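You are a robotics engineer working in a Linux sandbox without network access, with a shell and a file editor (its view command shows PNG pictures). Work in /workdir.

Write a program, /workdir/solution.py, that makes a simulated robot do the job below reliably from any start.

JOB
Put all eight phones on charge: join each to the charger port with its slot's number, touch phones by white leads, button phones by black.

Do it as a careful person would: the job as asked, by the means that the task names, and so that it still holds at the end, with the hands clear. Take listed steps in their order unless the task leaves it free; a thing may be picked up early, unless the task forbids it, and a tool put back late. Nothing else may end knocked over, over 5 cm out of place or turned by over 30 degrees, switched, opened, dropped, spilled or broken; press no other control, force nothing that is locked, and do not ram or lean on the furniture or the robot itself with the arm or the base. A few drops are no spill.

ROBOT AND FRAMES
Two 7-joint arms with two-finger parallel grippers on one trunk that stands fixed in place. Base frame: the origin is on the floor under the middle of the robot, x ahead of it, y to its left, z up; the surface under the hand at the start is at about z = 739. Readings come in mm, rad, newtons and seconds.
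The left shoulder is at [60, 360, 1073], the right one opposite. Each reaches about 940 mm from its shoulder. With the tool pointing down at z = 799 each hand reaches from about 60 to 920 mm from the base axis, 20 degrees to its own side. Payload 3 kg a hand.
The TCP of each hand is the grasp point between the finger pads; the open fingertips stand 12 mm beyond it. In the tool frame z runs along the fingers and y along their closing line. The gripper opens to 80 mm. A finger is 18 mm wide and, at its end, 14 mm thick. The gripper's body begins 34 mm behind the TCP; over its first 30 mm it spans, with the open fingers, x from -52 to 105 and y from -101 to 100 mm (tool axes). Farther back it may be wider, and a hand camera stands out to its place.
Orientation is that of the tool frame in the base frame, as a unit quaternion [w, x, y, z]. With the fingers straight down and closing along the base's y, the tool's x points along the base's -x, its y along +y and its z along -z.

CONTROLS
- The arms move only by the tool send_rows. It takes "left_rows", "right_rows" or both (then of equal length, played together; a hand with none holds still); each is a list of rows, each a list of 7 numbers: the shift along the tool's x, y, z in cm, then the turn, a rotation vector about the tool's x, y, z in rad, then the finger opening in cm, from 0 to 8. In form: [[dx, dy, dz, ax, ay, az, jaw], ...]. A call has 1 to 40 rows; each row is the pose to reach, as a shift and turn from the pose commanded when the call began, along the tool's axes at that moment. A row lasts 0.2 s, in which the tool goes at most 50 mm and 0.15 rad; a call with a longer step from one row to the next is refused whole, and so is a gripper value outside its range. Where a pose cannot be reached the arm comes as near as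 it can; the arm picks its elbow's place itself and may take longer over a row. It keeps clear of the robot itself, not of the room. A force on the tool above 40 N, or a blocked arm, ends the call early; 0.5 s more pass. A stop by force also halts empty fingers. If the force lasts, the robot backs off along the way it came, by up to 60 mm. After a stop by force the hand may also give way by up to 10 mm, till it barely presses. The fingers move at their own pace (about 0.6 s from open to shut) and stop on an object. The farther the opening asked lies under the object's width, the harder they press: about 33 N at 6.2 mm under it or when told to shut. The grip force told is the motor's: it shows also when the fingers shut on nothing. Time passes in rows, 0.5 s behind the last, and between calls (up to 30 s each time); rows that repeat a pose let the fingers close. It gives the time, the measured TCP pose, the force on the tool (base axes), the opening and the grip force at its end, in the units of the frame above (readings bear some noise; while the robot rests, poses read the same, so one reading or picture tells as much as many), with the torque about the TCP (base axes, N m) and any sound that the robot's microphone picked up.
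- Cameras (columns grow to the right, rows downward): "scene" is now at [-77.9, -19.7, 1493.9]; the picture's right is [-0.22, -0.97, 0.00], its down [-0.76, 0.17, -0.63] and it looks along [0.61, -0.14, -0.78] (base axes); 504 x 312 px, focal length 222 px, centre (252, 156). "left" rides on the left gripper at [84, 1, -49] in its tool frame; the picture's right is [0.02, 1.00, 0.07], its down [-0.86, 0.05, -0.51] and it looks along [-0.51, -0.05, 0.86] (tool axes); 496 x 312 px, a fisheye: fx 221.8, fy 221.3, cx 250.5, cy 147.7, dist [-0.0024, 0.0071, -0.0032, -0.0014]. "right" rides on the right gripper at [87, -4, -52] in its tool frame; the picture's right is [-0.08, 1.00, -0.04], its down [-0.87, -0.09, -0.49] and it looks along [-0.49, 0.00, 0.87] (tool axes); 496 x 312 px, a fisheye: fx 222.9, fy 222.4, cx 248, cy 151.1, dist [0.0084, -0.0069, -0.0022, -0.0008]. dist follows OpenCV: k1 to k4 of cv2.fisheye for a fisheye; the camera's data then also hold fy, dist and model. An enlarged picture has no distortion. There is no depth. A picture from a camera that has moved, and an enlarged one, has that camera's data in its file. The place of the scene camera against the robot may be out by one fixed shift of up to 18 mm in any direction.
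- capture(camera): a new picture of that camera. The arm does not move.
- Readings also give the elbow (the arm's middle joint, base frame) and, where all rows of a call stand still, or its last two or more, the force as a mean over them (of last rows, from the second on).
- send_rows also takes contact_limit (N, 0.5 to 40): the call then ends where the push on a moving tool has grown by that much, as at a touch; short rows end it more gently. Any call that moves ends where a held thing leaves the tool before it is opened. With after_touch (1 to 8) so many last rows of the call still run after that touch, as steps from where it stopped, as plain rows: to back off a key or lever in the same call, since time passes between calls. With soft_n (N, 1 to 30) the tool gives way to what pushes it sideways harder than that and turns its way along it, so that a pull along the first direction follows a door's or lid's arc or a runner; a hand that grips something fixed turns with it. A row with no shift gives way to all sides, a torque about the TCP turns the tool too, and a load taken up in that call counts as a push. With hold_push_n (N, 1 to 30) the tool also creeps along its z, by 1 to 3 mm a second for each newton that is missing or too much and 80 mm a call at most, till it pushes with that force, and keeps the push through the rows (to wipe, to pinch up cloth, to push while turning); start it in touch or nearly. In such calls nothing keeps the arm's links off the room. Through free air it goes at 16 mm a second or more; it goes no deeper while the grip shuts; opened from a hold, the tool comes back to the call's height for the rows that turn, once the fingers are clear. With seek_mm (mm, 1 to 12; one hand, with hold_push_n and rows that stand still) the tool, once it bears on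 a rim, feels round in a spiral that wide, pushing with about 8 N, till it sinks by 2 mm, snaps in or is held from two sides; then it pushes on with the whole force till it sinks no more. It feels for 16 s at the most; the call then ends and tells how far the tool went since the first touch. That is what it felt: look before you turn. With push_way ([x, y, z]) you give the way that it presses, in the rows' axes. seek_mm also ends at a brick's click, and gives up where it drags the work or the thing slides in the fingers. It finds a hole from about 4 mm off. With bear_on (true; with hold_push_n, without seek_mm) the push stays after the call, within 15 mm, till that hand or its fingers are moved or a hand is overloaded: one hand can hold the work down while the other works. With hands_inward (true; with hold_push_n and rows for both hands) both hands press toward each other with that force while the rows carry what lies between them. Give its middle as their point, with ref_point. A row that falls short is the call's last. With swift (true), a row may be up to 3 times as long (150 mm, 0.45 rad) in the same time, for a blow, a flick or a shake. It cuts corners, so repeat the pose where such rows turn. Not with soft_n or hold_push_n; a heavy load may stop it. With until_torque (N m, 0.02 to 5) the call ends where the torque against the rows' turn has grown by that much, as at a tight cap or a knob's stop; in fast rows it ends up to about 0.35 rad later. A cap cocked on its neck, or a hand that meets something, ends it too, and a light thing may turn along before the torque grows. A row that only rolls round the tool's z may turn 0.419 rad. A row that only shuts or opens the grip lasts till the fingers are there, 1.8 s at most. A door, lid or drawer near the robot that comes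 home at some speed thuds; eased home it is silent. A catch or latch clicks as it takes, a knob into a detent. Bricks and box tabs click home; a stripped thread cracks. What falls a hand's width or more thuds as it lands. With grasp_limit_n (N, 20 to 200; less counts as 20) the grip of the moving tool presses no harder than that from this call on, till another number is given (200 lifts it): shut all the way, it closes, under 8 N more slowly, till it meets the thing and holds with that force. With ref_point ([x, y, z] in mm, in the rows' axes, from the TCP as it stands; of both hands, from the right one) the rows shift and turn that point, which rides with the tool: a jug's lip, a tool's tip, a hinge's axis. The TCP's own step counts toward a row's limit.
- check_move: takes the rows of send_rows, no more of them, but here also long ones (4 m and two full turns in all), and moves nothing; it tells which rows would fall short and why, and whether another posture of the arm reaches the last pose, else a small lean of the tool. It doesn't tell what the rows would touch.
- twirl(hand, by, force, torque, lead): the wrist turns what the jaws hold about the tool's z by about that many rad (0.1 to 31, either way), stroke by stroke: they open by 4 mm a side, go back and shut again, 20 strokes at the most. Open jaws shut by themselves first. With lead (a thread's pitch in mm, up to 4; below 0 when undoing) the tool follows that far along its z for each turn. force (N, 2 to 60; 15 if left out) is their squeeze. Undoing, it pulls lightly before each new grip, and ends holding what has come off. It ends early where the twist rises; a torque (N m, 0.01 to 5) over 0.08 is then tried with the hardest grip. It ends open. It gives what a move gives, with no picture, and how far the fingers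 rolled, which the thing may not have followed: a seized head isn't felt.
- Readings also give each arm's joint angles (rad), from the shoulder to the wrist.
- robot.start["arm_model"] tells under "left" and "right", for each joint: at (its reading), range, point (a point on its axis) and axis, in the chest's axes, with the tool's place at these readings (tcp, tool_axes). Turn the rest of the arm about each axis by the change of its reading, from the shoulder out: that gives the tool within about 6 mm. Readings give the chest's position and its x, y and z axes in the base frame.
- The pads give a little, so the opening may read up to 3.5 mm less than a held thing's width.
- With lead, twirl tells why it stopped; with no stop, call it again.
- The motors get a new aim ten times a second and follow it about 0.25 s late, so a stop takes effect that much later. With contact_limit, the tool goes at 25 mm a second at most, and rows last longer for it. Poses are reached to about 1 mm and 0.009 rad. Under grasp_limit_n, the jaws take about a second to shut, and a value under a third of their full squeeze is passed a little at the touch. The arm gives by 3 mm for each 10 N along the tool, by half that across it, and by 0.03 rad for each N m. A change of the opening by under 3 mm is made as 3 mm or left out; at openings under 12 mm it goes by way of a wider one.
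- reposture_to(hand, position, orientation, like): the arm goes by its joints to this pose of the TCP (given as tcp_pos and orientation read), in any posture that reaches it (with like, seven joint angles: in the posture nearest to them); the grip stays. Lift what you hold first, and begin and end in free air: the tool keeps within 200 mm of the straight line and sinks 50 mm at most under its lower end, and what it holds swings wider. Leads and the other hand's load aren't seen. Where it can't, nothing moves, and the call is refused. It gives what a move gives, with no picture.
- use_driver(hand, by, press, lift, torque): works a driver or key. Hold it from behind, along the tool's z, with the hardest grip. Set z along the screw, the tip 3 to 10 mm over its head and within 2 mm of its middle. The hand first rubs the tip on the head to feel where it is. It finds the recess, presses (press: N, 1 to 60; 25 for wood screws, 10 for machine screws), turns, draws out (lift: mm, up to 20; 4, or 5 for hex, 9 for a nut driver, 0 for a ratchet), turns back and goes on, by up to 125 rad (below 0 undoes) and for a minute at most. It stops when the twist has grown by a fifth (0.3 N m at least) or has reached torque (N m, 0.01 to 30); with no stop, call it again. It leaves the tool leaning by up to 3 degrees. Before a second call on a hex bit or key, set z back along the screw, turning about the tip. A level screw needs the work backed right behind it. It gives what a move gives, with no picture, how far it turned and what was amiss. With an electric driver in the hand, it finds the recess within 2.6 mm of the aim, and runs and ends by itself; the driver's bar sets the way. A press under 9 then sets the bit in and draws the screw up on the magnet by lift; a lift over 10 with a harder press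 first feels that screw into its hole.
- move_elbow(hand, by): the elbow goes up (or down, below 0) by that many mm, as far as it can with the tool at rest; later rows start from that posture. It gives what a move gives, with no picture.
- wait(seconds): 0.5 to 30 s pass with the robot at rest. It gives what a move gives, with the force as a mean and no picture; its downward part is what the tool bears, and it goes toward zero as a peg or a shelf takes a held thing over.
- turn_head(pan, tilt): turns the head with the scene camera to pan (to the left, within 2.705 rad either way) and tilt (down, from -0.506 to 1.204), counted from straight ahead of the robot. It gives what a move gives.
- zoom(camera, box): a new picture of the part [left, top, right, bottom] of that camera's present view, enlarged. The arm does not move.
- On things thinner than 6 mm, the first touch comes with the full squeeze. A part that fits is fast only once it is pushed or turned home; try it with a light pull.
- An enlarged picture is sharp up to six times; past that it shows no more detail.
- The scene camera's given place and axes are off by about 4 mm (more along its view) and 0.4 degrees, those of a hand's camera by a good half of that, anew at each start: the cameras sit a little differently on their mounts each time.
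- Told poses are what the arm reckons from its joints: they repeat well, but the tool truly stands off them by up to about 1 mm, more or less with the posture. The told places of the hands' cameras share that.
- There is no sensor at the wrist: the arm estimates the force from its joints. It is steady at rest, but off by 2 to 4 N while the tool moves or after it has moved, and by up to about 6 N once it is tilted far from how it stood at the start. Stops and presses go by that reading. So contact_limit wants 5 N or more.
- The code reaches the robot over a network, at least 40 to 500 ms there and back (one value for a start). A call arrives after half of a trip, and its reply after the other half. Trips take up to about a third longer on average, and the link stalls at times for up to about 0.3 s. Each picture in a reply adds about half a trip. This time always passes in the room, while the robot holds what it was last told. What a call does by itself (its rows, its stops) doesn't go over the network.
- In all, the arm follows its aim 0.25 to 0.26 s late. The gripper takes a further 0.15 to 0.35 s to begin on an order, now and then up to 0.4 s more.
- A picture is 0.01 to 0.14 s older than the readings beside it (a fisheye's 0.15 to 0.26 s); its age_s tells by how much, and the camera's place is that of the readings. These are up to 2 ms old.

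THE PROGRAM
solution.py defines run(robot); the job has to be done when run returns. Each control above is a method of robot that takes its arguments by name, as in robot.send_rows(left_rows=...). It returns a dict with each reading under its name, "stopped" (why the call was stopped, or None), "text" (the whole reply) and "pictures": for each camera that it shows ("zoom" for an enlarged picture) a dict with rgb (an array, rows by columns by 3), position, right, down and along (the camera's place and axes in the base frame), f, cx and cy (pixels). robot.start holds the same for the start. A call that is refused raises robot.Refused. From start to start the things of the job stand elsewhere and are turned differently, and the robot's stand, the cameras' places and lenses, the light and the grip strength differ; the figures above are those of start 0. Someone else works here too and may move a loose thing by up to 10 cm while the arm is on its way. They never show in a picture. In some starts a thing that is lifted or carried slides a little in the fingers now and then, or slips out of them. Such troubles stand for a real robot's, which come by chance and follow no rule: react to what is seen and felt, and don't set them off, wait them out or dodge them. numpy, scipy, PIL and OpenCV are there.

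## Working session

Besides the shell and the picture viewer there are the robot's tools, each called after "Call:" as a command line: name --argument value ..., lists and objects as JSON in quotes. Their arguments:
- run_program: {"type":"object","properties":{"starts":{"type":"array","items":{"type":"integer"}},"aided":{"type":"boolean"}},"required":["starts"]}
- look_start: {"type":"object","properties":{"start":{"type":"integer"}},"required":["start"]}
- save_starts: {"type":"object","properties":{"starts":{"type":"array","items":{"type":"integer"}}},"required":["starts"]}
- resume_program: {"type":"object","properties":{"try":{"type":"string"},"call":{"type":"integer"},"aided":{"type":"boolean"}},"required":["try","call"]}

Start 0 reads:
clock: 0.0
left_tcp_pos: [333.1, 45.4, 1163.4]
left_orientation: [0.0, 0.0, 1.0, -0.001]
left_contact_force: [0.0, 0.0, 0.0]
left_ft_torque: [0.0, 0.0, 0.0]
left_grip_width: 80.1
left_finger_force: 0.1
left_joint angles: [0.682, -0.457, 0.145, 2.292, 0.068, 1.302, 0.796]
left_elbow: [0.9, 393.1, 1393.2]
right_tcp_pos: [503.4, -424.8, 1087.2]
right_orientation: [0.0, 0.0, 1.0, 0.0]
right_contact_force: [0.0, 0.0, 0.0]
right_ft_torque: [0.0, 0.0, 0.0]
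right_grip_width: 80.1
right_finger_force: 0.0
right_joint angles: [-0.147, -0.312, 0.002, 2.365, 0.0, 1.087, -0.147]
right_elbow: [42.1, -356.9, 1398.9]
chest position: [-0.1, -0.2, 1073.2]
chest axes: [[1.0, 0.0, 0.0], [0.0, 1.0, 0.0], [0.0, 0.0, 1.0]]
head pan, tilt: [-0.225, 0.888]
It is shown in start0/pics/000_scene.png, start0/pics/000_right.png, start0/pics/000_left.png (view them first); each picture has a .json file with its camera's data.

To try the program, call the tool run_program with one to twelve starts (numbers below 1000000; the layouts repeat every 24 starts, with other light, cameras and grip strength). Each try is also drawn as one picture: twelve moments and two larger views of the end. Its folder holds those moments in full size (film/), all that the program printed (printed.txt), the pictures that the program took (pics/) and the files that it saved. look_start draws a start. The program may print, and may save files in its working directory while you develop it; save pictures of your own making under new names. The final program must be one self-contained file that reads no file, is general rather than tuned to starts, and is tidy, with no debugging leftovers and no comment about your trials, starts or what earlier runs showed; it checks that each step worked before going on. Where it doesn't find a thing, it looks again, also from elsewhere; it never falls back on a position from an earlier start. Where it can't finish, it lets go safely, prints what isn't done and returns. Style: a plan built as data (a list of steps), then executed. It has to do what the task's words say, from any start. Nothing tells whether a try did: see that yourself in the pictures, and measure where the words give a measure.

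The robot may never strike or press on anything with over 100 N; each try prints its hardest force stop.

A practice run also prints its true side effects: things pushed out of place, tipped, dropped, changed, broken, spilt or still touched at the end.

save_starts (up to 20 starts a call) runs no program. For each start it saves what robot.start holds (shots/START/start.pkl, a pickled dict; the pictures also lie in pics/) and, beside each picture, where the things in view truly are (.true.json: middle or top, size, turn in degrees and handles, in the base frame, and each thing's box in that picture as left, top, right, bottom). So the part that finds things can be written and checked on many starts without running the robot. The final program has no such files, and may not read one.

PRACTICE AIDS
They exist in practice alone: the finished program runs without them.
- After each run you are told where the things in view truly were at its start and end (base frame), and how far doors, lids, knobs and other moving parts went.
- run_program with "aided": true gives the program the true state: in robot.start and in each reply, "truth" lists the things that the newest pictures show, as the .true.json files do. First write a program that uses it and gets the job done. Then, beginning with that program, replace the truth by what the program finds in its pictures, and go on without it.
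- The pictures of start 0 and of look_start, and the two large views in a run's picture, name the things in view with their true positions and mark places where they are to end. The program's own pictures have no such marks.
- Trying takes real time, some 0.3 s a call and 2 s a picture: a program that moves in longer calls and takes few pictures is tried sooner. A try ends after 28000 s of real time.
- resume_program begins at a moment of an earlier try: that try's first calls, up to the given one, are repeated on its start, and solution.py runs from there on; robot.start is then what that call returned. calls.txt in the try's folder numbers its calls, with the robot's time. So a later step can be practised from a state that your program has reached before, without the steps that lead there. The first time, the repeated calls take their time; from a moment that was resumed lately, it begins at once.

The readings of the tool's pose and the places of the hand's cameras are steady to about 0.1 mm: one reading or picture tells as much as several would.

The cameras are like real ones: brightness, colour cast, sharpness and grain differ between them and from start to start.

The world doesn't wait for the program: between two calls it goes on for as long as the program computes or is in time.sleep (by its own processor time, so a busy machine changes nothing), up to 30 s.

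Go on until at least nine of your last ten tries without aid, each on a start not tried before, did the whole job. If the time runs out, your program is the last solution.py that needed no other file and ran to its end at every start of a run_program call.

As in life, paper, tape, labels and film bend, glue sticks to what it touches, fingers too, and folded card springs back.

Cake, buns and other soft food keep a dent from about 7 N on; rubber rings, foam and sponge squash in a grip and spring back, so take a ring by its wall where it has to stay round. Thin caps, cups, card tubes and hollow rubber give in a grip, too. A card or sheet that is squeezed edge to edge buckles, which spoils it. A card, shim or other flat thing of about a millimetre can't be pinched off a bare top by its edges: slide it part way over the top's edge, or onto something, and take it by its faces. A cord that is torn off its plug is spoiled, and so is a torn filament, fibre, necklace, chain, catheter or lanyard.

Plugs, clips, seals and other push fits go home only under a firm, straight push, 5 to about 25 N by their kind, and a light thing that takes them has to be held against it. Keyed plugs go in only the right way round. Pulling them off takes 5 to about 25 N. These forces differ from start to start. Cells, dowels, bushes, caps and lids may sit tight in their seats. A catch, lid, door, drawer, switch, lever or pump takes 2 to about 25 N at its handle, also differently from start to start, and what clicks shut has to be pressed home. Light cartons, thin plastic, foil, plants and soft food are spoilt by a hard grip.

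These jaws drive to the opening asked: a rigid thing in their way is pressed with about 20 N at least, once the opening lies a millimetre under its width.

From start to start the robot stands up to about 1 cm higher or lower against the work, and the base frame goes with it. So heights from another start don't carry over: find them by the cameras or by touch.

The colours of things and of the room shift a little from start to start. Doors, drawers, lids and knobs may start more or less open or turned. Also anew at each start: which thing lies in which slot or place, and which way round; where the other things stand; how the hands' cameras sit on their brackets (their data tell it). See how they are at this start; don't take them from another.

```bash
cd /workdir; ls -laR . | head -50; cat start0/pics/*.json; nproc; free -g; python3 -c "import cv2,scipy,numpy;print(cv2.__version__,scipy.__version__,numpy.__version__)"; pip list 2>/dev/null
```

```text
.:
total 16
drwxr-xr-x  4 agent agent 4096 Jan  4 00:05 .
drwxr-xr-x 22 root  root  4096 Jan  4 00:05 ..
drwxr-xr-x  2 agent agent 4096 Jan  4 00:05 pics
drwxr-xr-x  3 agent agent 4096 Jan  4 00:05 start0

./pics:
total 8
drwxr-xr-x 2 agent agent 4096 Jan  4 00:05 .
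drwxr-xr-x 4 agent agent 4096 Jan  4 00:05 ..

./start0:
total 12
drwxr-xr-x 3 agent agent 4096 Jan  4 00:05 .
drwxr-xr-x 4 agent agent 4096 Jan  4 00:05 ..
drwxr-xr-x 2 agent agent 4096 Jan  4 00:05 pics

./start0/pics:
total 740
drwxr-xr-x 2 agent agent   4096 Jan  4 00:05 .
drwxr-xr-x 3 agent agent   4096 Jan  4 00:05 ..
-rw-r--r-- 1 agent agent    274 Jan  1  1970 000_left.json
-rw-r--r-- 1 agent agent 242254 Jan  1  1970 000_left.png
-rw-r--r-- 1 agent agent    274 Jan  1  1970 000_right.json
-rw-r--r-- 1 agent agent 232569 Jan  1  1970 000_right.png
-rw-r--r-- 1 agent agent    195 Jan  1  1970 000_scene.json
-rw-r--r-- 1 agent agent 257554 Jan  1  1970 000_scene.png
{"position": [250.3, 47.4, 1213.0], "right": [-0.0246, 0.9973, -0.0684], "down": [0.8595, 0.056, 0.5082], "along": [0.5107, -0.0463, -0.8585], "f": 221.8, "cx": 250.5, "cy": 147.7, "fy": 221.3, "dist": [-0.0024, 0.0071, -0.0032, -0.0014], "model": "fisheye", "age_s": 0.157}{"position": [416.7, -428.8, 1138.7], "right": [0.0751, 0.9963, 0.0426], "down": [0.8681, -0.0864, 0.489], "along": [0.4908, 0.0003, -0.8713], "f": 222.9, "cx": 248.0, "cy": 151.1, "fy": 222.4, "dist": [0.0084, -0.0069, -0.0022, -0.0008], "model": "fisheye", "age_s": 0.234}{"position": [-77.9, -19.7, 1493.9], "right": [-0.2228, -0.9749, 0.0], "down": [-0.757, 0.173, -0.6301], "along": [0.6143, -0.1404, -0.7765], "f": 221.5, "cx": 252.0, "cy": 156.0, "age_s": 0.039}2
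               total        used        free      shared  buff/cache   available
Mem:               3           0           3           0           0           3
Swap:              0           0           0
4.12.0 1.16.1 2.3.5
```

View /workdir/start0/pics/000_scene.png

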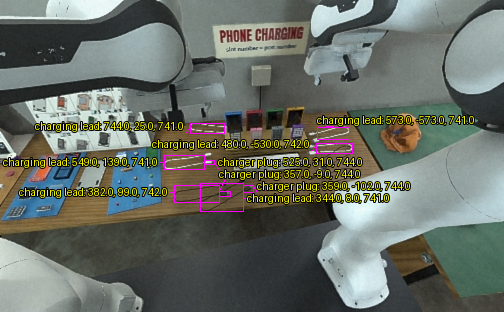

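View /workdir/start0/pics/000_right.png

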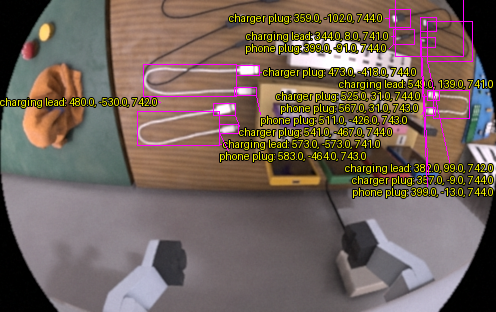

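View /workdir/start0/pics/000_left.png

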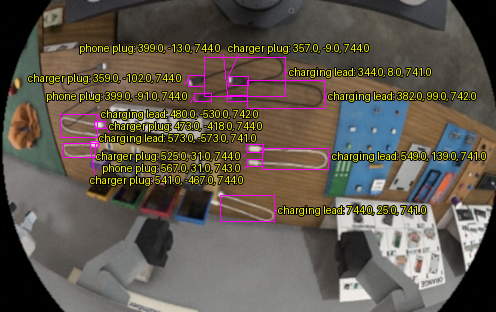

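Call:
save_starts --starts '[0,1,2,3,4,5,6,7]'

```text
shots/0: start.pkl, pics/000_scene.true.json, pics/000_right.true.json, pics/000_left.true.json
shots/1: start.pkl, pics/000_scene.true.json, pics/000_right.true.json, pics/000_left.true.json
shots/2: start.pkl, pics/000_scene.true.json, pics/000_right.true.json, pics/000_left.true.json
shots/3: start.pkl, pics/000_scene.true.json, pics/000_right.true.json, pics/000_left.true.json
shots/4: start.pkl, pics/000_scene.true.json, pics/000_right.true.json, pics/000_left.true.json
shots/5: start.pkl, pics/000_scene.true.json, pics/000_right.true.json, pics/000_left.true.json
shots/6: start.pkl, pics/000_scene.true.json, pics/000_right.true.json, pics/000_left.true.json
shots/7: start.pkl, pics/000_scene.true.json, pics/000_right.true.json, pics/000_left.true.json
```

Call:
look_start --start 1

```text
clock: 0.0
left_tcp_pos: [334.6, 29.7, 1124.0]
left_orientation: [0.001, 0.0, 1.0, 0.0]
left_contact_force: [0.0, 0.0, 0.0]
left_ft_torque: [0.0, 0.0, 0.0]
left_grip_width: 80.1
left_finger_force: 0.1
left_joint angles: [0.733, -0.4, 0.129, 2.347, 0.052, 1.19, 0.833]
left_elbow: [16.9, 384.0, 1396.1]
right_tcp_pos: [495.1, -382.6, 1178.0]
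right_orientation: [0.0, 0.0, 1.0, 0.0]
right_contact_force: [0.0, 0.0, 0.0]
right_ft_torque: [0.0, 0.0, 0.0]
right_grip_width: 80.1
right_finger_force: 0.0
right_joint angles: [-0.038, -0.393, -0.012, 2.204, -0.005, 1.33, -0.047]
right_elbow: [15.0, -358.9, 1396.1]
chest position: [0.1, 0.1, 1072.9]
chest axes: [[1.0, 0.0, 0.0], [0.0, 1.0, 0.0], [0.0, 0.0, 1.0]]
head pan, tilt: [-0.358, 0.897]
pictures: runs/002_start1/pics/000_scene.png, runs/002_start1/pics/000_right.png, runs/002_start1/pics/000_left.png
```

```bash
cd /workdir; ls -R shots/0 runs; cat shots/0/pics/000_scene.true.json; echo; cat shots/0/pics/000_left.true.json; python3 -c "
import pickle
d=pickle.load(open('shots/0/start.pkl','rb'))
for k,v in d.items():
    if k!='pictures': print(k,v)
for k,v in d['pictures'].items(): print(k,{a:(b if a!='rgb' else b.shape) for a,b in v.items()})
"
python3 -c "
import cv2,numpy as np
ims=[cv2.resize(cv2.imread(f'shots/{i}/pics/000_scene.png'),None,fx=2,fy=2,interpolation=cv2.INTER_CUBIC) for i in range(4)]
cv2.imwrite('pics/a.png',np.vstack([np.hstack(ims[:2]),np.hstack(ims[2:])]))
"
```

```text
runs:
002_start1

runs/002_start1:
pics

runs/002_start1/pics:
000_left.json
000_left.png
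000_right.json
000_right.png
000_scene.json
000_scene.png

shots/0:
pics
start.pkl

shots/0/pics:
000_left.json
000_left.png
000_left.true.json
000_right.json
000_right.png
000_right.true.json
000_scene.json
000_scene.png
000_scene.true.json
{"time_s": 0.0, "things": [{"name": "charging lead", "centre": [549.0, 139.0, 741.0], "corners": [[539.0, 214.0, 741.0], [525.0, 51.0, 744.0], [567.0, 49.0, 743.0], [569.0, 213.0, 741.0]], "top_z": 744.0, "box": [164, 155, 204, 169]}, {"name": "charger plug", "centre": [525.0, 31.0, 744.0], "size": [16.0, 9.0, 41.0], "yaw": 178.0, "tilt": 90, "foot_top_z": [739.0, 748.0], "box": [204, 160, 214, 164]}, {"name": "phone plug", "centre": [567.0, 31.0, 743.0], "size": [12.0, 8.0, 38.0], "yaw": 178.0, "tilt": 90, "foot_top_z": [739.0, 747.0]}, {"name": "charging lead", "centre": [744.0, 25.0, 741.0], "corners": [[690.0, -49.0, 744.0], [729.0, -66.0, 743.0], [790.0, 86.0, 741.0], [762.0, 98.0, 741.0]], "top_z": 744.0, "box": [190, 123, 224, 133]}, {"name": "charging lead", "centre": [480.0, -530.0, 742.0], "corners": [[472.0, -438.0, 744.0], [453.0, -600.0, 744.0], [482.0, -605.0, 743.0], [509.0, -444.0, 743.0]], "top_z": 744.0, "box": [316, 143, 352, 153]}, {"name": "charger plug", "centre": [473.0, -418.0, 744.0], "size": [16.0, 9.0, 41.0], "yaw": -2.0, "tilt": 90, "foot_top_z": [739.0, 748.0]}, {"name": "phone plug", "centre": [511.0, -426.0, 743.0], "size": [12.0, 8.0, 38.0], "yaw": -5.0, "tilt": 90, "foot_top_z": [739.0, 747.0]}, {"name": "charging lead", "centre": [573.0, -573.0, 741.0], "corners": [[543.0, -486.0, 744.0], [563.0, -648.0, 741.0], [592.0, -645.0, 741.0], [585.0, -482.0, 743.0]], "top_z": 744.0, "box": [317, 127, 349, 139]}, {"name": "charger plug", "centre": [541.0, -467.0, 744.0], "size": [16.0, 9.0, 41.0], "yaw": 6.0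, "tilt": 90, "foot_top_z": [739.0, 748.0]}, {"name": "phone plug", "centre": [583.0, -464.0, 743.0], "size": [12.0, 8.0, 38.0], "yaw": 6.0, "tilt": 90, "foot_top_z": [739.0, 747.0]}, {"name": "charging lead", "centre": [382.0, 99.0, 742.0], "corners": [[373.0, 173.0, 741.0], [357.0, 10.0, 744.0], [400.0, 9.0, 744.0], [403.0, 172.0, 741.0]], "top_z": 745.0, "box": [174, 185, 219, 202]}, {"name": "charger plug", "centre": [357.0, -9.0, 744.0], "size": [16.0, 9.0, 41.0], "yaw": 178.0, "tilt": 88, "foot_top_z": [739.0, 749.0], "box": [219, 191, 230, 196]}, {"name": "phone plug", "centre": [399.0, -13.0, 744.0], "size": [10.0, 10.0, 46.0], "yaw": 178.0, "tilt": 90, "foot_top_z": [739.0, 749.0]}, {"name": "charging lead", "centre": [344.0, 8.0, 741.0], "corners": [[307.0, 74.0, 741.0], [353.0, -84.0, 744.0], [392.0, -70.0, 744.0], [336.0, 84.0, 741.0]], "top_z": 744.0, "box": [200, 183, 243, 211]}, {"name": "charger plug", "centre": [359.0, -102.0, 744.0], "size": [16.0, 9.0, 41.0], "yaw": -161.0, "tilt": 90, "foot_top_z": [739.0, 748.0], "box": [243, 185, 253, 192]}, {"name": "phone plug", "centre": [399.0, -91.0, 744.0], "size": [10.0, 10.0, 46.0], "yaw": -161.0, "tilt": 90, "foot_top_z": [739.0, 749.0]}]}
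{"time_s": 0.0, "things": [{"name": "charging lead", "centre": [549.0, 139.0, 741.0], "corners": [[539.0, 214.0, 741.0], [525.0, 51.0, 744.0], [567.0, 49.0, 743.0], [569.0, 213.0, 741.0]], "top_z": 744.0, "box": [262, 148, 328, 169]}, {"name": "charger plug", "centre": [525.0, 31.0, 744.0], "size": [16.0, 9.0, 41.0], "yaw": 178.0, "tilt": 90, "foot_top_z": [739.0, 748.0], "box": [247, 144, 263, 152]}, {"name": "phone plug", "centre": [567.0, 31.0, 743.0], "size": [12.0, 8.0, 38.0], "yaw": 178.0, "tilt": 90, "foot_top_z": [739.0, 747.0], "box": [247, 159, 262, 166]}, {"name": "charging lead", "centre": [744.0, 25.0, 741.0], "corners": [[690.0, -49.0, 744.0], [729.0, -66.0, 743.0], [790.0, 86.0, 741.0], [762.0, 98.0, 741.0]], "top_z": 744.0, "box": [220, 195, 274, 221]}, {"name": "charging lead", "centre": [480.0, -530.0, 742.0], "corners": [[472.0, -438.0, 744.0], [453.0, -600.0, 744.0], [482.0, -605.0, 743.0], [509.0, -444.0, 743.0]], "top_z": 744.0, "box": [60, 114, 97, 137]}, {"name": "charger plug", "centre": [473.0, -418.0, 744.0], "size": [16.0, 9.0, 41.0], "yaw": -2.0, "tilt": 90, "foot_top_z": [739.0, 748.0], "box": [94, 121, 105, 128]}, {"name": "phone plug", "centre": [511.0, -426.0, 743.0], "size": [12.0, 8.0, 38.0], "yaw": -5.0, "tilt": 90, "foot_top_z": [739.0, 747.0]}, {"name": "charging lead", "centre": [573.0, -573.0, 741.0], "corners": [[543.0, -486.0, 744.0], [563.0, -648.0, 741.0], [592.0, -645.0, 741.0], [585.0, -482.0, 743.0]], "top_z": 744.0, "box": [63, 143, 95, 157]}, {"name": "charger plug", "centre": [541.0, -467.0, 744.0], "size": [16.0, 9.0, 41.0], "yaw": 6.0, "tilt": 90, "foot_top_z": [739.0, 748.0], "box": [90, 141, 98, 147]}, {"name": "phone plug", "centre": [583.0, -464.0, 743.0], "size": [12.0, 8.0, 38.0], "yaw": 6.0, "tilt": 90, "foot_top_z":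 [739.0, 747.0]}, {"name": "charging lead", "centre": [382.0, 99.0, 742.0], "corners": [[373.0, 173.0, 741.0], [357.0, 10.0, 744.0], [400.0, 9.0, 744.0], [403.0, 172.0, 741.0]], "top_z": 745.0, "box": [247, 80, 324, 108]}, {"name": "charger plug", "centre": [357.0, -9.0, 744.0], "size": [16.0, 9.0, 41.0], "yaw": 178.0, "tilt": 88, "foot_top_z": [739.0, 749.0], "box": [228, 76, 248, 85]}, {"name": "phone plug", "centre": [399.0, -13.0, 744.0], "size": [10.0, 10.0, 46.0], "yaw": 178.0, "tilt": 90, "foot_top_z": [739.0, 749.0], "box": [227, 95, 247, 101]}, {"name": "charging lead", "centre": [344.0, 8.0, 741.0], "corners": [[307.0, 74.0, 741.0], [353.0, -84.0, 744.0], [392.0, -70.0, 744.0], [336.0, 84.0, 741.0]], "top_z": 744.0, "box": [204, 57, 285, 96]}, {"name": "charger plug", "centre": [359.0, -102.0, 744.0], "size": [16.0, 9.0, 41.0], "yaw": -161.0, "tilt": 90, "foot_top_z": [739.0, 748.0], "box": [188, 75, 204, 86]}, {"name": "phone plug", "centre": [399.0, -91.0, 744.0], "size": [10.0, 10.0, 46.0], "yaw": -161.0, "tilt": 90, "foot_top_z": [739.0, 749.0], "box": [194, 93, 211, 101]}]}stopped None
text clock: 0.0
left_tcp_pos: [333.1, 45.4, 1163.4]
left_orientation: [0.0, 0.0, 1.0, -0.001]
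left_contact_force: [0.0, 0.0, 0.0]
left_ft_torque: [0.0, 0.0, 0.0]
left_grip_width: 80.1
left_finger_force: 0.1
left_joint angles: [0.682, -0.457, 0.145, 2.292, 0.068, 1.302, 0.796]
left_elbow: [0.9, 393.1, 1393.2]
right_tcp_pos: [503.4, -424.8, 1087.2]
right_orientation: [0.0, 0.0, 1.0, 0.0]
right_contact_force: [0.0, 0.0, 0.0]
right_ft_torque: [0.0, 0.0, 0.0]
right_grip_width: 80.1
right_finger_force: 0.0
right_joint angles: [-0.147, -0.312, 0.002, 2.365, 0.0, 1.087, -0.147]
right_elbow: [42.1, -356.9, 1398.9]
chest position: [-0.1, -0.2, 1073.2]
chest axes: [[1.0, 0.0, 0.0], [0.0, 1.0, 0.0], [0.0, 0.0, 1.0]]
head pan, tilt: [-0.225, 0.888]
clock 0.0
left_tcp_pos [333.1, 45.4, 1163.4]
left_orientation [0.0, 0.0, 1.0, -0.001]
left_contact_force [0.0, 0.0, 0.0]
left_ft_torque [0.0, 0.0, 0.0]
left_grip_width 80.1
left_finger_force 0.1
left_joint angles [0.682, -0.457, 0.145, 2.292, 0.068, 1.302, 0.796]
left_elbow [0.9, 393.1, 1393.2]
right_tcp_pos [503.4, -424.8, 1087.2]
right_orientation [0.0, 0.0, 1.0, 0.0]
right_contact_force [0.0, 0.0, 0.0]
right_ft_torque [0.0, 0.0, 0.0]
right_grip_width 80.1
right_finger_force 0.0
right_joint angles [-0.147, -0.312, 0.002, 2.365, 0.0, 1.087, -0.147]
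right_elbow [42.1, -356.9, 1398.9]
chest position [-0.1, -0.2, 1073.2]
chest axes [[1.0, 0.0, 0.0], [0.0, 1.0, 0.0], [0.0, 0.0, 1.0]]
head pan, tilt [-0.225, 0.888]
arm_model {'left': {'at': [0.6833, -0.45728, 0.14451, 2.29214, 0.06754, 1.30202, 0.79552], 'range': [[-2.86234, 2.86234], [-1.72788, 1.72788], [-2.86234, 2.86234], [0.10472, 3.03687], [-2.86234, 2.86234], [-0.57596, 3.12414], [-3.64774, 2.07694]], 'point': [[60.0, 360.0, 0.0], [60.0, 360.0, 0.0], [-48.2, 448.1, 283.5], [1.1, 392.6, 319.6], [271.6, 108.8, 297.4], [271.6, 108.8, 297.4], [333.2, 45.7, 190.5]], 'axis': [[0.0, 0.0, -1.0], [0.6313, 0.7755, 0.0], [0.3424, -0.2787, -0.8973], [0.7249, 0.6859, 0.0636], [-0.6749, 0.6889, 0.2644], [0.714, 0.7002, -0.0015], [0.0002, 0.0019, 1.0]], 'slides': [False, False, False, False, False, False, False], 'tcp': [333.2, 45.5, 90.5], 'tool_axes': [[-1.0, -0.0003, 0.0002], [-0.0003, 1.0, -0.0019], [-0.0002, -0.0019, -1.0]]}, 'right': {'at': [-0.14731, -0.31189, 0.00209, 2.36492, 0.00052, 1.08786, -0.14608], 'range': [[-2.86234, 2.86234], [-1.72788, 1.72788], [-2.86234, 2.86234], [0.10472, 3.03687], [-2.86234, 2.86234], [-0.57596, 3.12414], [-3.64774, 2.07694]], 'point': [[60.0, -360.0, 0.0], [60.0, -360.0, 0.0], [-35.9, -345.8, 300.8], [41.8, -357.1, 326.1], [416.3, -412.0, 221.1], [416.3, -412.0, 221.1], [503.4, -424.8, 114.2]], 'axis': [[0.0, 0.0, 1.0], [0.1468, 0.9892, 0.0], [-0.3035, 0.045, 0.9518], [0.1449, 0.9895, -0.0006], [0.8766, -0.1286, -0.4637], [0.1451, 0.9894, -0.0002], [0.0007, -0.0003, -1.0]], 'slides': [False, False, False, False, False, False, False], 'tcp': [503.5, -424.9, 14.2], 'tool_axes': [[-1.0, -0.0006, -0.0007], [-0.0005, 1.0, -0.0003], [0.0007, -0.0003, -1.0]]}}
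scene {'position': array([ -77.9,  -19.7, 1493.9]), 'right': array([-0.2228, -0.9749,  0.    ]), 'down': array([-0.757 ,  0.173 , -0.6301]), 'along': array([ 0.6143, -0.1404, -0.7765]), 'f': 221.5, 'cx': 252.0, 'cy': 156.0, 'age_s': 0.039, 'rgb': (312, 504, 3)}
right {'position': array([ 416.7, -428.8, 1138.7]), 'right': array([0.0751, 0.9963, 0.0426]), 'down': array([ 0.8681, -0.0864,  0.489 ]), 'along': array([ 4.908e-01,  3.000e-04, -8.713e-01]), 'f': 222.9, 'cx': 248.0, 'cy': 151.1, 'fy': 222.4, 'dist': array([ 0.0084, -0.0069, -0.0022, -0.0008]), 'model': 'fisheye', 'age_s': 0.234, 'rgb': (312, 496, 3)}
left {'position': array([ 250.3,   47.4, 1213. ]), 'right': array([-0.0246,  0.9973, -0.0684]), 'down': array([0.8595, 0.056 , 0.5082]), 'along': array([ 0.5107, -0.0463, -0.8585]), 'f': 221.8, 'cx': 250.5, 'cy': 147.7, 'fy': 221.3, 'dist': array([-0.0024,  0.0071, -0.0032, -0.0014]), 'model': 'fisheye', 'age_s': 0.157, 'rgb': (312, 496, 3)}
```

View /workdir/pics/a.png

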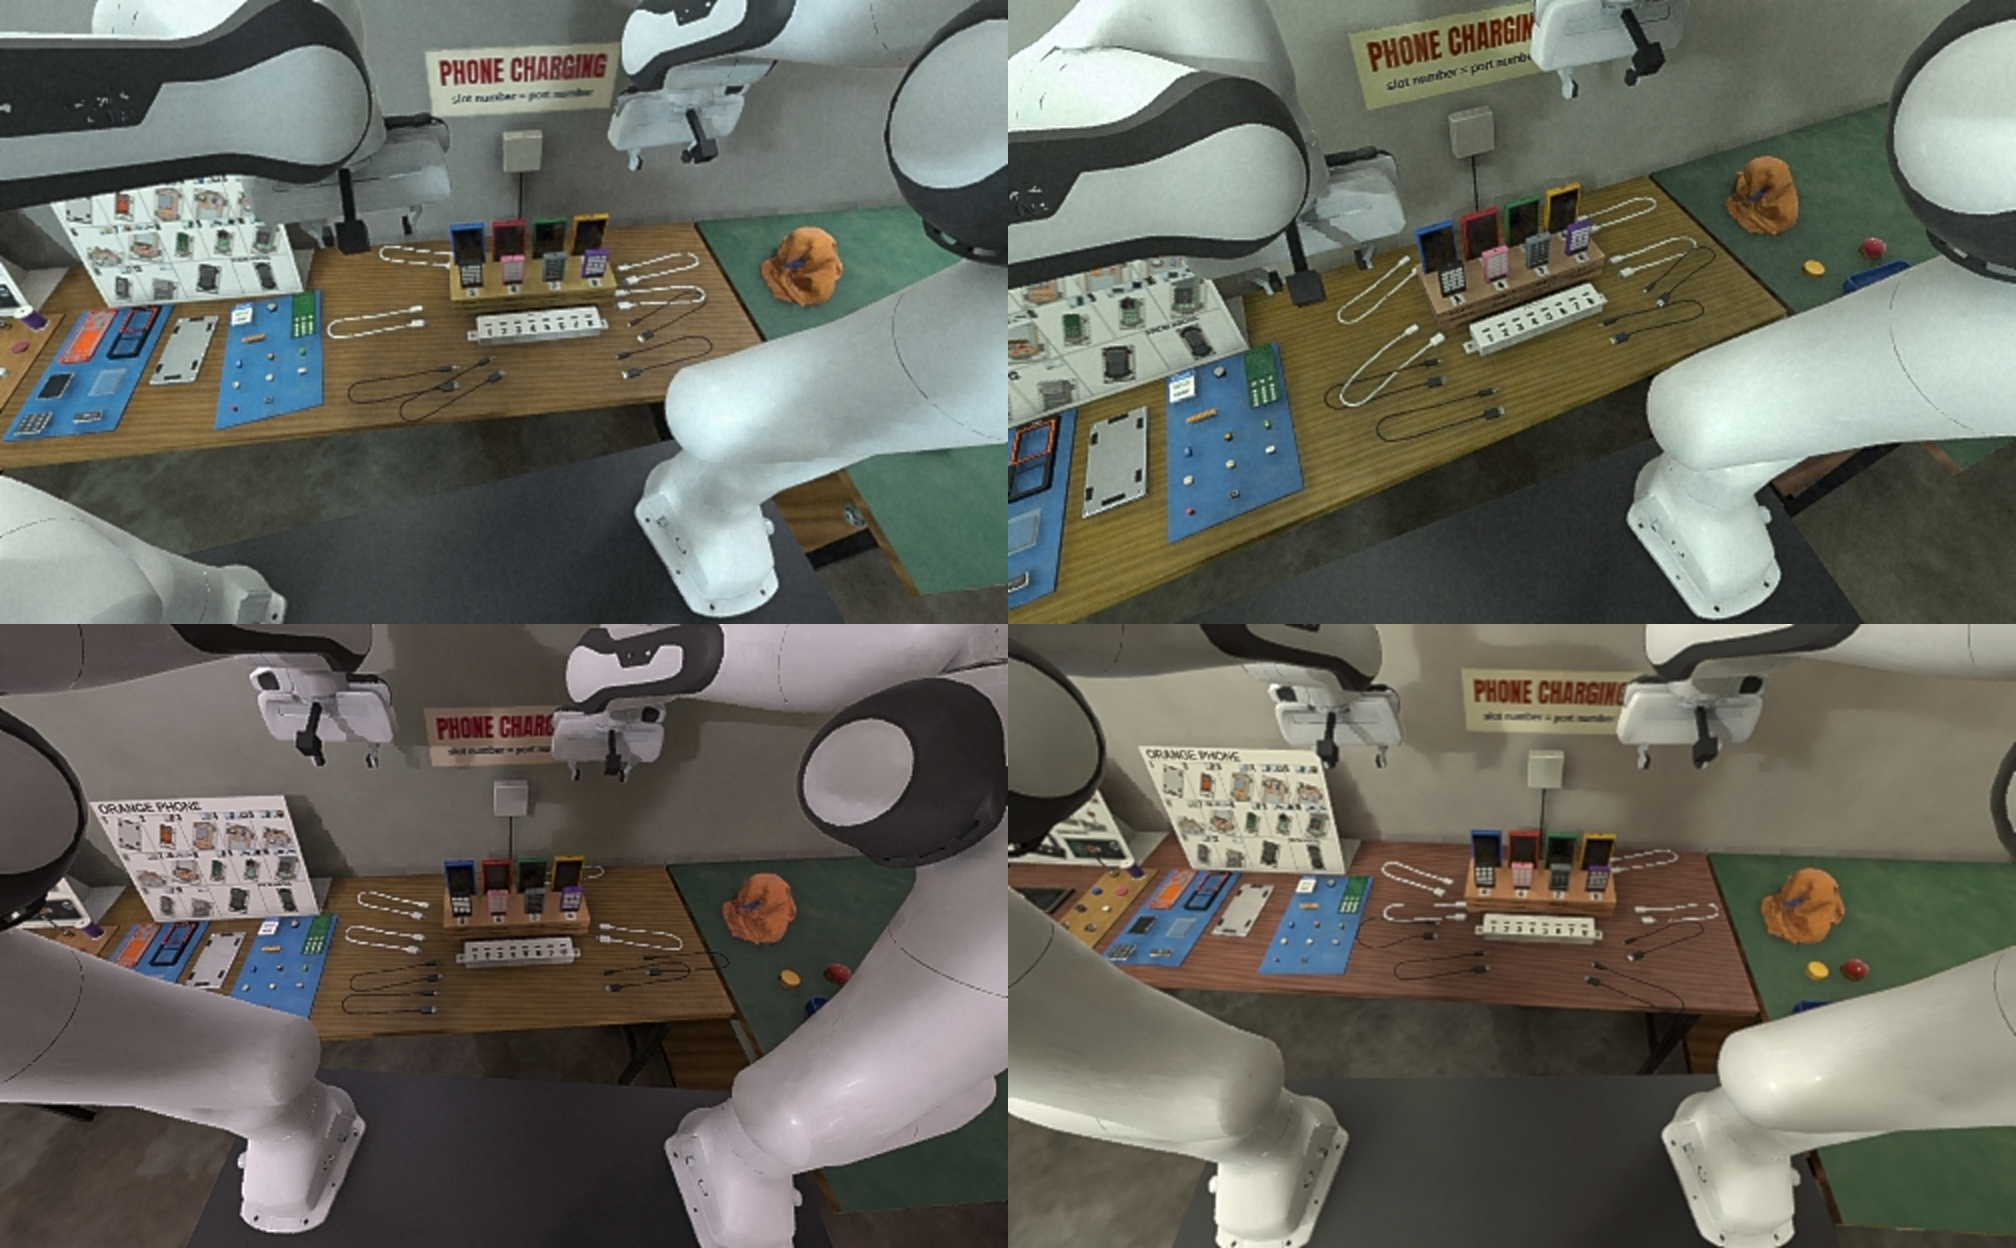

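```bash
cd /workdir; mkdir -p dev; cat > dev/base.py <<'EOF'
import numpy as np, cv2, time, pickle
from scipy.spatial.transform import Rotation as Rot
def quat_R(q): return Rot.from_quat([q[1],q[2],q[3],q[0]]).as_matrix()
def R_quat(R):
    q=Rot.from_matrix(R).as_quat(); return [float(q[3]),float(q[0]),float(q[1]),float(q[2])]
def Rz(a): return Rot.from_rotvec([0,0,a]).as_matrix()
def Ry(a): return Rot.from_rotvec([0,a,0]).as_matrix()
def Rx(a): return Rot.from_rotvec([a,0,0]).as_matrix()
DOWN=np.diag([-1.,1,-1])
class Arm:
    def __init__(s,robot,name):
        s.r=robot; s.n=name; s.last=robot.start
        s.p=np.array(robot.start[name+'_tcp_pos'],float); s.R=quat_R(robot.start[name+'_orientation']); s.jaw=min(80.,robot.start[name+'_grip_width'])
    def sync(s,o):
        s.last=o; s.p=np.array(o[s.n+'_tcp_pos'],float); s.R=quat_R(o[s.n+'_orientation'])
    def rows(s,p,R,jaw,step=45,rstep=.14):
        d=s.R.T@(np.array(p,float)-s.p); rv=Rot.from_matrix(s.R.T@R).as_rotvec()
        n=int(max(1,np.ceil(np.linalg.norm(d)/step),np.ceil(np.linalg.norm(rv)/rstep)))
        return [[*map(float,d*k/n/10),*map(float,rv*k/n),jaw/10] for k in range(1,n+1)]
    def go(s,p=None,R=None,jaw=None,step=45,hold=0,**kw):
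        p=s.p if p is None else np.array(p,float); R=s.R if R is None else R
        if jaw is not None: s.jaw=jaw
        rows=s.rows(p,R,s.jaw,step); rows+= [rows[-1]]*hold
        o=s.r.send_rows(**{s.n+'_rows':rows},**kw)
        s.last=o
        if o['stopped'] or kw: s.sync(o)
        else: s.p,s.R=p,R
        return o
EOF
cat dev/base.py - > solution.py <<'EOF'
def run(robot):
    L,R=Arm(robot,'left'),Arm(robot,'right')
    t=time.time()
    o=L.go([350,350,1150]); print(o['text']); print(o.keys(), o['pictures'].keys(), time.time()-t)
    o=robot.zoom(camera='scene',box=[215,95,320,180]); print(o['text']); print({k:(v if k!='rgb' else v.shape) for k,v in o['pictures']['zoom'].items()}, time.time()-t)
    print(o.get('truth'))
    o=R.go([560,-230,1000]); print(o['text'])
    o=robot.capture(camera='right'); print(o['text'])
    o=robot.zoom(camera='right',box=[100,0,400,200]); print(o['text']); print({k:(v if k!='rgb' else v.shape) for k,v in o['pictures']['zoom'].items()}, time.time()-t)
    o=R.go([520,-230,1000],Ry(0.5)@DOWN); print(o['text'])
    o=robot.capture(camera='right')
    o=robot.zoom(camera='right',box=[100,50,400,250]); print({k:(v if k!='rgb' else v.shape) for k,v in o['pictures']['zoom'].items()}, time.time()-t)
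    o=robot.zoom(camera='right',box=[200,100,300,200]); print({k:(v if k!='rgb' else v.shape) for k,v in o['pictures']['zoom'].items()}, time.time()-t)
    o=robot.zoom(camera='right',box=[0,0,496,312]); print({k:(v if k!='rgb' else v.shape) for k,v in o['pictures']['zoom'].items()}, time.time()-t)
    print(o.get('truth'))
EOF
```

```text
(no output)
```

Call:
run_program --starts '[0]' --aided true

```text
start 0: the program ran to its end; ended at 9 s after 10 calls; force stops 0; side effects: none; picture: runs/003_start0/film.png
truly, at the start (base frame, mm): charging lead middle [549.0, 139.0, 741.0]; charger plug middle [525.0, 31.0, 744.0], turned 178.0 degrees; phone plug middle [567.0, 31.0, 743.0], turned 178.0 degrees; charging lead middle [744.0, 25.0, 741.0]; charging lead middle [480.0, -530.0, 742.0]; charger plug middle [473.0, -418.0, 744.0], turned -2.0 degrees; phone plug middle [511.0, -426.0, 743.0], turned -5.0 degrees; charging lead middle [573.0, -573.0, 741.0]; charger plug middle [541.0, -467.0, 744.0], turned 6.0 degrees; phone plug middle [583.0, -464.0, 743.0], turned 6.0 degrees; charging lead middle [382.0, 99.0, 742.0]; charger plug middle [357.0, -9.0, 744.0], turned 178.0 degrees; phone plug middle [399.0, -13.0, 744.0], turned 178.0 degrees; charging lead middle [344.0, 8.0, 741.0]; charger plug middle [359.0, -102.0, 744.0], turned -161.0 degrees; phone plug middle [399.0, -91.0, 744.0], turned -161.0 degrees
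truly, at the end (base frame, mm): charging lead middle [549.0, 139.0, 741.0]; charger plug middle [525.0, 31.0, 744.0], turned 178.0 degrees; phone plug middle [567.0, 31.0, 743.0], turned 178.0 degrees; charging lead middle [744.0, 25.0, 741.0]; charging lead middle [480.0, -530.0, 742.0]; charger plug middle [473.0, -418.0, 744.0], turned -2.0 degrees; phone plug middle [511.0, -426.0, 743.0], turned -5.0 degrees; charging lead middle [573.0, -573.0, 741.0]; charger plug middle [541.0, -467.0, 744.0], turned 6.0 degrees; phone plug middle [583.0, -464.0, 743.0], turned 6.0 degrees; charging lead middle [382.0, 99.0, 742.0]; charger plug middle [357.0, -9.0, 744.0], turned 178.0 degrees; phone plug middle [399.0, -13.0, 744.0], turned 178.0 degrees; charging lead middle [344.0, 8.0, 741.0]; charger plug middle [359.0, -102.0, 744.0], turned -161.0 degrees; phone plug middle [399.0, -91.0, 744.0], turned -161.0 degrees
59729
[{'name': 'charging lead', 'centre': [549.0, 139.0, 741.0], 'corners': [[539.0, 214.0, 741.0], [525.0, 51.0, 744.0], [567.0, 49.0, 743.0], [569.0, 213.0, 741.0]], 'top_z': 744.0}, {'name': 'charger plug', 'centre': [525.0, 31.0, 744.0], 'size': [16.0, 9.0, 41.0], 'yaw': 178.0, 'tilt': 90, 'foot_top_z': [739.0, 748.0]}, {'name': 'phone plug', 'centre': [567.0, 31.0, 743.0], 'size': [12.0, 8.0, 38.0], 'yaw': 178.0, 'tilt': 90, 'foot_top_z': [739.0, 747.0]}, {'name': 'charging lead', 'centre': [744.0, 25.0, 741.0], 'corners': [[690.0, -49.0, 744.0], [729.0, -66.0, 743.0], [790.0, 86.0, 741.0], [762.0, 98.0, 741.0]], 'top_z': 744.0}, {'name': 'charging lead', 'centre': [480.0, -530.0, 742.0], 'corners': [[472.0, -438.0, 744.0], [453.0, -600.0, 744.0], [482.0, -605.0, 743.0], [509.0, -444.0, 743.0]], 'top_z': 744.0}, {'name': 'charger plug', 'centre': [473.0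, -418.0, 744.0], 'size': [16.0, 9.0, 41.0], 'yaw': -2.0, 'tilt': 90, 'foot_top_z': [739.0, 748.0]}, {'name': 'phone plug', 'centre': [511.0, -426.0, 743.0], 'size': [12.0, 8.0, 38.0], 'yaw': -5.0, 'tilt': 90, 'foot_top_z': [739.0, 747.0]}, {'name': 'charging lead', 'centre': [573.0, -573.0, 741.0], 'corners': [[543.0, -486.0, 744.0], [563.0, -648.0, 741.0], [592.0, -645.0, 741.0], [585.0, -482.0, 743.0]], 'top_z': 744.0}, {'name': 'charger plug', 'centre': [541.0, -467.0, 744.0], 'size': [16.0, 9.0, 41.0], 'yaw': 6.0, 'tilt': 90, 'foot_top_z': [739.0, 748.0]}, {'name': 'phone plug', 'centre': [583.0, -464.0, 743.0], 'size': [12.0, 8.0, 38.0], 'yaw': 6.0, 'tilt': 90, 'foot_top_z': [739.0, 747.0]}, {'name': 'charging lead', 'centre': [382.0, 99.0, 742.0], 'corners': [[373.0, 173.0, 741.0], [357.0, 10.0, 744.0], [400.0, 9.0, 744.0], [403.0, 172.0, 741.0]], 'top_z': 745.0}, {'name': 'charger plug', 'centre': [357.0, -9.0, 744.0], 'size': [16.0, 9.0, 41.0], 'yaw': 178.0, 'tilt': 88, 'foot_top_z': [739.0, 749.0]}, {'name': 'phone plug', 'centre': [399.0, -13.0, 744.0], 'size': [10.0, 10.0, 46.0], 'yaw': 178.0, 'tilt': 90, 'foot_top_z': [739.0, 749.0]}, {'name': 'charging lead', 'centre': [344.0, 8.0, 741.0], 'corners': [[307.0, 74.0, 741.0], [353.0, -84.0, 744.0], [392.0, -70.0, 744.0], [336.0, 84.0, 741.0]], 'top_z': 744.0}, {'name': 'charger plug', 'centre': [359.0, -102.0, 744.0], 'size': [16.0, 9.0, 41.0], 'yaw': -161.0, 'tilt': 90, 'foot_top_z': [739.0, 748.0]}, {'name': 'phone plug', 'centre': [399.0, -91.0, 744.0], 'size': [10.0, 10.0, 46.0], 'yaw': -161.0, 'tilt': 90, 'foot_top_z': [739.0, 749.0]}]
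```

```bash
cd /workdir; ls runs/003_start0 runs/003_start0/*/; cut -c1-700 runs/003_start0/printed.txt; cat runs/003_start0/calls.txt
```

```text
runs/003_start0:
calls.txt
film
film.png
pics
printed.txt
solution.py

runs/003_start0/film/:
00_0s.png
01_0s.png
02_0s.png
03_5s.png
04_5s.png
05_5s.png
06_5s.png
07_5s.png
08_5s.png
09_9s.png
10_9s.png
11_9s.png

runs/003_start0/pics/:
000_left.json
000_left.png
000_right.json
000_right.png
000_scene.json
000_scene.png
002_zoom.json
002_zoom.png
004_right.json
004_right.png
005_zoom.json
005_zoom.png
008_right.json
008_right.png
009_zoom.json
009_zoom.png
010_zoom.json
010_zoom.png
011_zoom.json
011_zoom.png
clock: 2.1
left_tcp_pos: [349.8, 350.2, 1149.4]
left_orientation: [0.0, 0.001, 1.0, -0.003]
left_contact_force: [1.4, 0.1, -0.1]
left_ft_torque: [-0.2, 0.17, 0.0]
left_grip_width: 80.1
left_finger_force: 0.2
left_joint angles: [0.428, -0.923, -0.29, 2.608, -0.225, 1.438, 0.278]
left_elbow: [-116.0, 466.0, 1326.9]
right_tcp_pos: [503.6, -424.8, 1086.9]
right_orientation: [0.0, 0.0, 1.0, 0.0]
right_contact_force: [0.9, 0.8, 0.3]
right_ft_torque: [-0.13, -0.01, 0.05]
right_grip_width: 80.1
right_finger_force: 0.1
right_joint angles: [-0.147, -0.312, 0.002, 2.365, 0.0, 1.087, -0.147]
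right_elbow: [42.1, -356.9, 1398.9]
left joints allow a turn about the tool's z of: [4.712, -3.142]
chest position: [0.1, -0.4, 1073.2]
chest axes: [[1.0, 0.0001, -0.0002], [-0.0001, 1.0, 0.0002], [0.0002, -0.0002, 1.0]]
head pan, tilt: [-0.225, 0.888]
dict_keys(['stopped', 'text', 'clock', 'left_tcp_pos', 'left_orientation', 'left_contact_force', 'left_ft_torque', 'left_grip_width', 'left_finger_force', 'left_joint angles', 'left_elbow', 'right_tcp_pos', 'right_orientation', 'right_contact_force', 'right_ft_torque', 'right_grip_width', 'right_finger_force', 'right_joint angles', 'right_elbow', "left joints allow a turn about the tool's z of", 'chest position', 'chest axes', 'head pan, tilt', 'truth', 'pictures']) dict_keys([]) 0.9362912178039551
3.67 times; it has an f, cx and cy of its own
{'position': array([ -77.9,  -19.7, 1493.9]), 'right': array([-0.2227, -0.9749,  0.    ]), 'down': array([-0.757 ,  0.173 , -0.6301]), 'along': array([ 0.6143, -0.1403, -0.7765]), 'f': 812.9, 'cx': 195.1, 'cy': 223.9, 'age_s': 0.024, 'rgb': (312, 504, 3)} 1.3556129932403564
[{'name': 'charging lead', 'centre': [549.0, 139.0, 741.0], 'corners': [[539.0, 214.0, 741.0], [525.0, 51.0, 744.0], [567.0, 49.0, 743.0], [569.0, 213.0, 741.0]], 'top_z': 744.0}, {'name': 'charger plug', 'centre': [525.0, 31.0, 744.0], 'size': [16.0, 9.0, 41.0], 'yaw': 178.0, 'tilt': 90, 'foot_top_z': [739.0, 748.0]}, {'name': 'phone plug', 'centre': [567.0, 31.0, 743.0], 'size': [12.0, 8.0, 38.0], 'yaw': 178.0, 'tilt': 90, 'foot_top_z': [739.0, 747.0]}, {'name': 'charging lead', 'centre': [744.0, 25.0, 741.0], 'corners': [[690.0, -49.0, 744.0], [729.0, -66.0, 743.0], [790.0, 86.0, 741.0], [762.0, 98.0, 741.0]], 'top_z': 744.0}, {'name': 'charger plug', 'centre': [682.0, -67.0, 744.0], 'siz
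clock: 4.4
left_tcp_pos: [349.9, 350.0, 1149.8]
left_orientation: [0.001, 0.0, 1.0, -0.001]
left_contact_force: [0.8, 0.0, -0.8]
left_ft_torque: [-0.15, 0.24, 0.01]
left_grip_width: 80.1
left_finger_force: 0.0
left_joint angles: [0.428, -0.922, -0.286, 2.606, -0.227, 1.438, 0.281]
left_elbow: [-116.0, 466.0, 1326.9]
right_tcp_pos: [560.3, -230.0, 999.5]
right_orientation: [0.0, 0.0, 1.0, -0.002]
right_contact_force: [-0.5, -0.8, 0.9]
right_ft_torque: [0.16, -0.18, 0.16]
right_grip_width: 80.1
right_finger_force: 0.0
right_joint angles: [0.021, -0.003, 0.234, 2.269, -0.003, 0.878, 0.258]
right_elbow: [139.0, -338.9, 1389.1]
right joints allow a turn about the tool's z of: [1.745, -3.84]
chest position: [-0.2, -0.3, 1073.2]
chest axes: [[1.0, 0.0, 0.0001], [0.0, 1.0, 0.0001], [-0.0001, -0.0001, 1.0]]
head pan, tilt: [-0.225, 0.888]
taken
1.11 times; it has an f, cx and cy of its own
{'position': array([ 473.2, -234. , 1051.2]), 'right': array([0.0753, 0.9963, 0.0433]), 'down': array([ 0.8678, -0.0869,  0.4892]), 'along': array([ 4.911e-01,  8.000e-04, -8.711e-01]), 'f': 248.5, 'cx': 242.8, 'cy': 340.8, 'age_s': 0.254, 'rgb': (496, 496, 3)} 3.4644775390625
clock: 7.0
left_tcp_pos: [350.1, 350.2, 1149.7]
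left_orientation: [0.0, 0.0, 1.0, -0.001]
left_contact_force: [0.9, 0.3, -1.2]
left_ft_torque: [-0.03, 0.31, 0.11]
left_grip_width: 80.1
left_finger_force: 0.0
left_joint angles: [0.428, -0.922, -0.286, 2.606, -0.227, 1.438, 0.281]
left_elbow: [-116.0, 466.0, 1326.9]
right_tcp_pos: [519.7, -229.7, 1000.2]
right_orientation: [-0.247, -0.001, 0.969, 0.001]
right_contact_force: [0.2, -0.7, 0.7]
right_ft_torque: [0.11, -0.07, 0.22]
right_grip_width: 80.1
right_finger_force: 0.0
right_joint angles: [0.014, 0.166, 0.225, 2.009, 0.084, 1.457, 0.213]
right_elbow: [191.0, -340.1, 1371.1]
right joints allow a turn about the tool's z of: [1.745, -3.84]
chest position: [-0.0, -0.2, 1073.2]
chest axes: [[1.0, 0.0, -0.0001], [0.0, 1.0, 0.0], [0.0001, 0.0, 1.0]]
head pan, tilt: [-0.225, 0.888]
{'position': array([ 468.6, -234. , 1087. ]), 'right': array([0.0851, 0.9963, 0.0046]), 'down': array([ 0.9963, -0.0853,  0.0114]), 'along': array([ 0.0118,  0.0037, -0.9999]), 'f': 284.4, 'cx': 243.2, 'cy': 250.0, 'age_s': 0.229, 'rgb': (496, 496, 3)} 5.4104578495025635
{'position': array([ 468.6, -234. , 1087. ]), 'right': array([0.0851, 0.9963, 0.0046]), 'down': array([ 0.9963, -0.0852,  0.0114]), 'along': array([ 0.0119,  0.0037, -0.9999]), 'f': 1064.9, 'cx': 237.4, 'cy': 253.4, 'age_s': 0.232, 'rgb': (496, 496, 3)} 5.922745227813721
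{'position': array([ 468.6, -234. , 1087. ]), 'right': array([0.0851, 0.9963, 0.0046]), 'down': array([ 0.9963, -0.0852,  0.0115]), 'along': array([ 0.0119,  0.0037, -0.9999]), 'f': 115.7, 'cx': 247.8, 'cy': 247.8, 'age_s': 0.248, 'rgb': (496, 496, 3)} 6.44624924659729
[{'name': 'charging lead', 'centre': [549.0, 139.0, 741.0], 'corners': [[539.0, 214.0, 741.0], [525.0, 51.0, 744.0], [567.0, 49.0, 743.0], [569.0, 213.0, 741.0]], 'top_z': 744.0}, {'name': 'charger plug', 'centre': [525.0, 31.0, 744.0], 'size': [16.0, 9.0, 41.0], 'yaw': 178.0, 'tilt': 90, 'foot_top_z': [739.0, 748.0]}, {'name': 'phone plug', 'centre': [567.0, 31.0, 743.0], 'size': [12.0, 8.0, 38.0], 'yaw': 178.0, 'tilt': 90, 'foot_top_z': [739.0, 747.0]}, {'name': 'charging lead', 'centre': [744.0, 25.0, 741.0], 'corners': [[690.0, -49.0, 744.0], [729.0, -66.0, 743.0], [790.0, 86.0, 741.0], [762.0, 98.0, 741.0]], 'top_z': 744.0}, {'name': 'charging lead', 'centre': [480.0, -530.0, 742.0], 'c
1 2.1 s send_rows
2 2.4 s zoom
3 4.4 s send_rows
4 4.7 s capture
5 5.2 s zoom
6 7.0 s send_rows
7 7.3 s capture
8 7.8 s zoom
9 8.3 s zoom
10 8.7 s zoom
```

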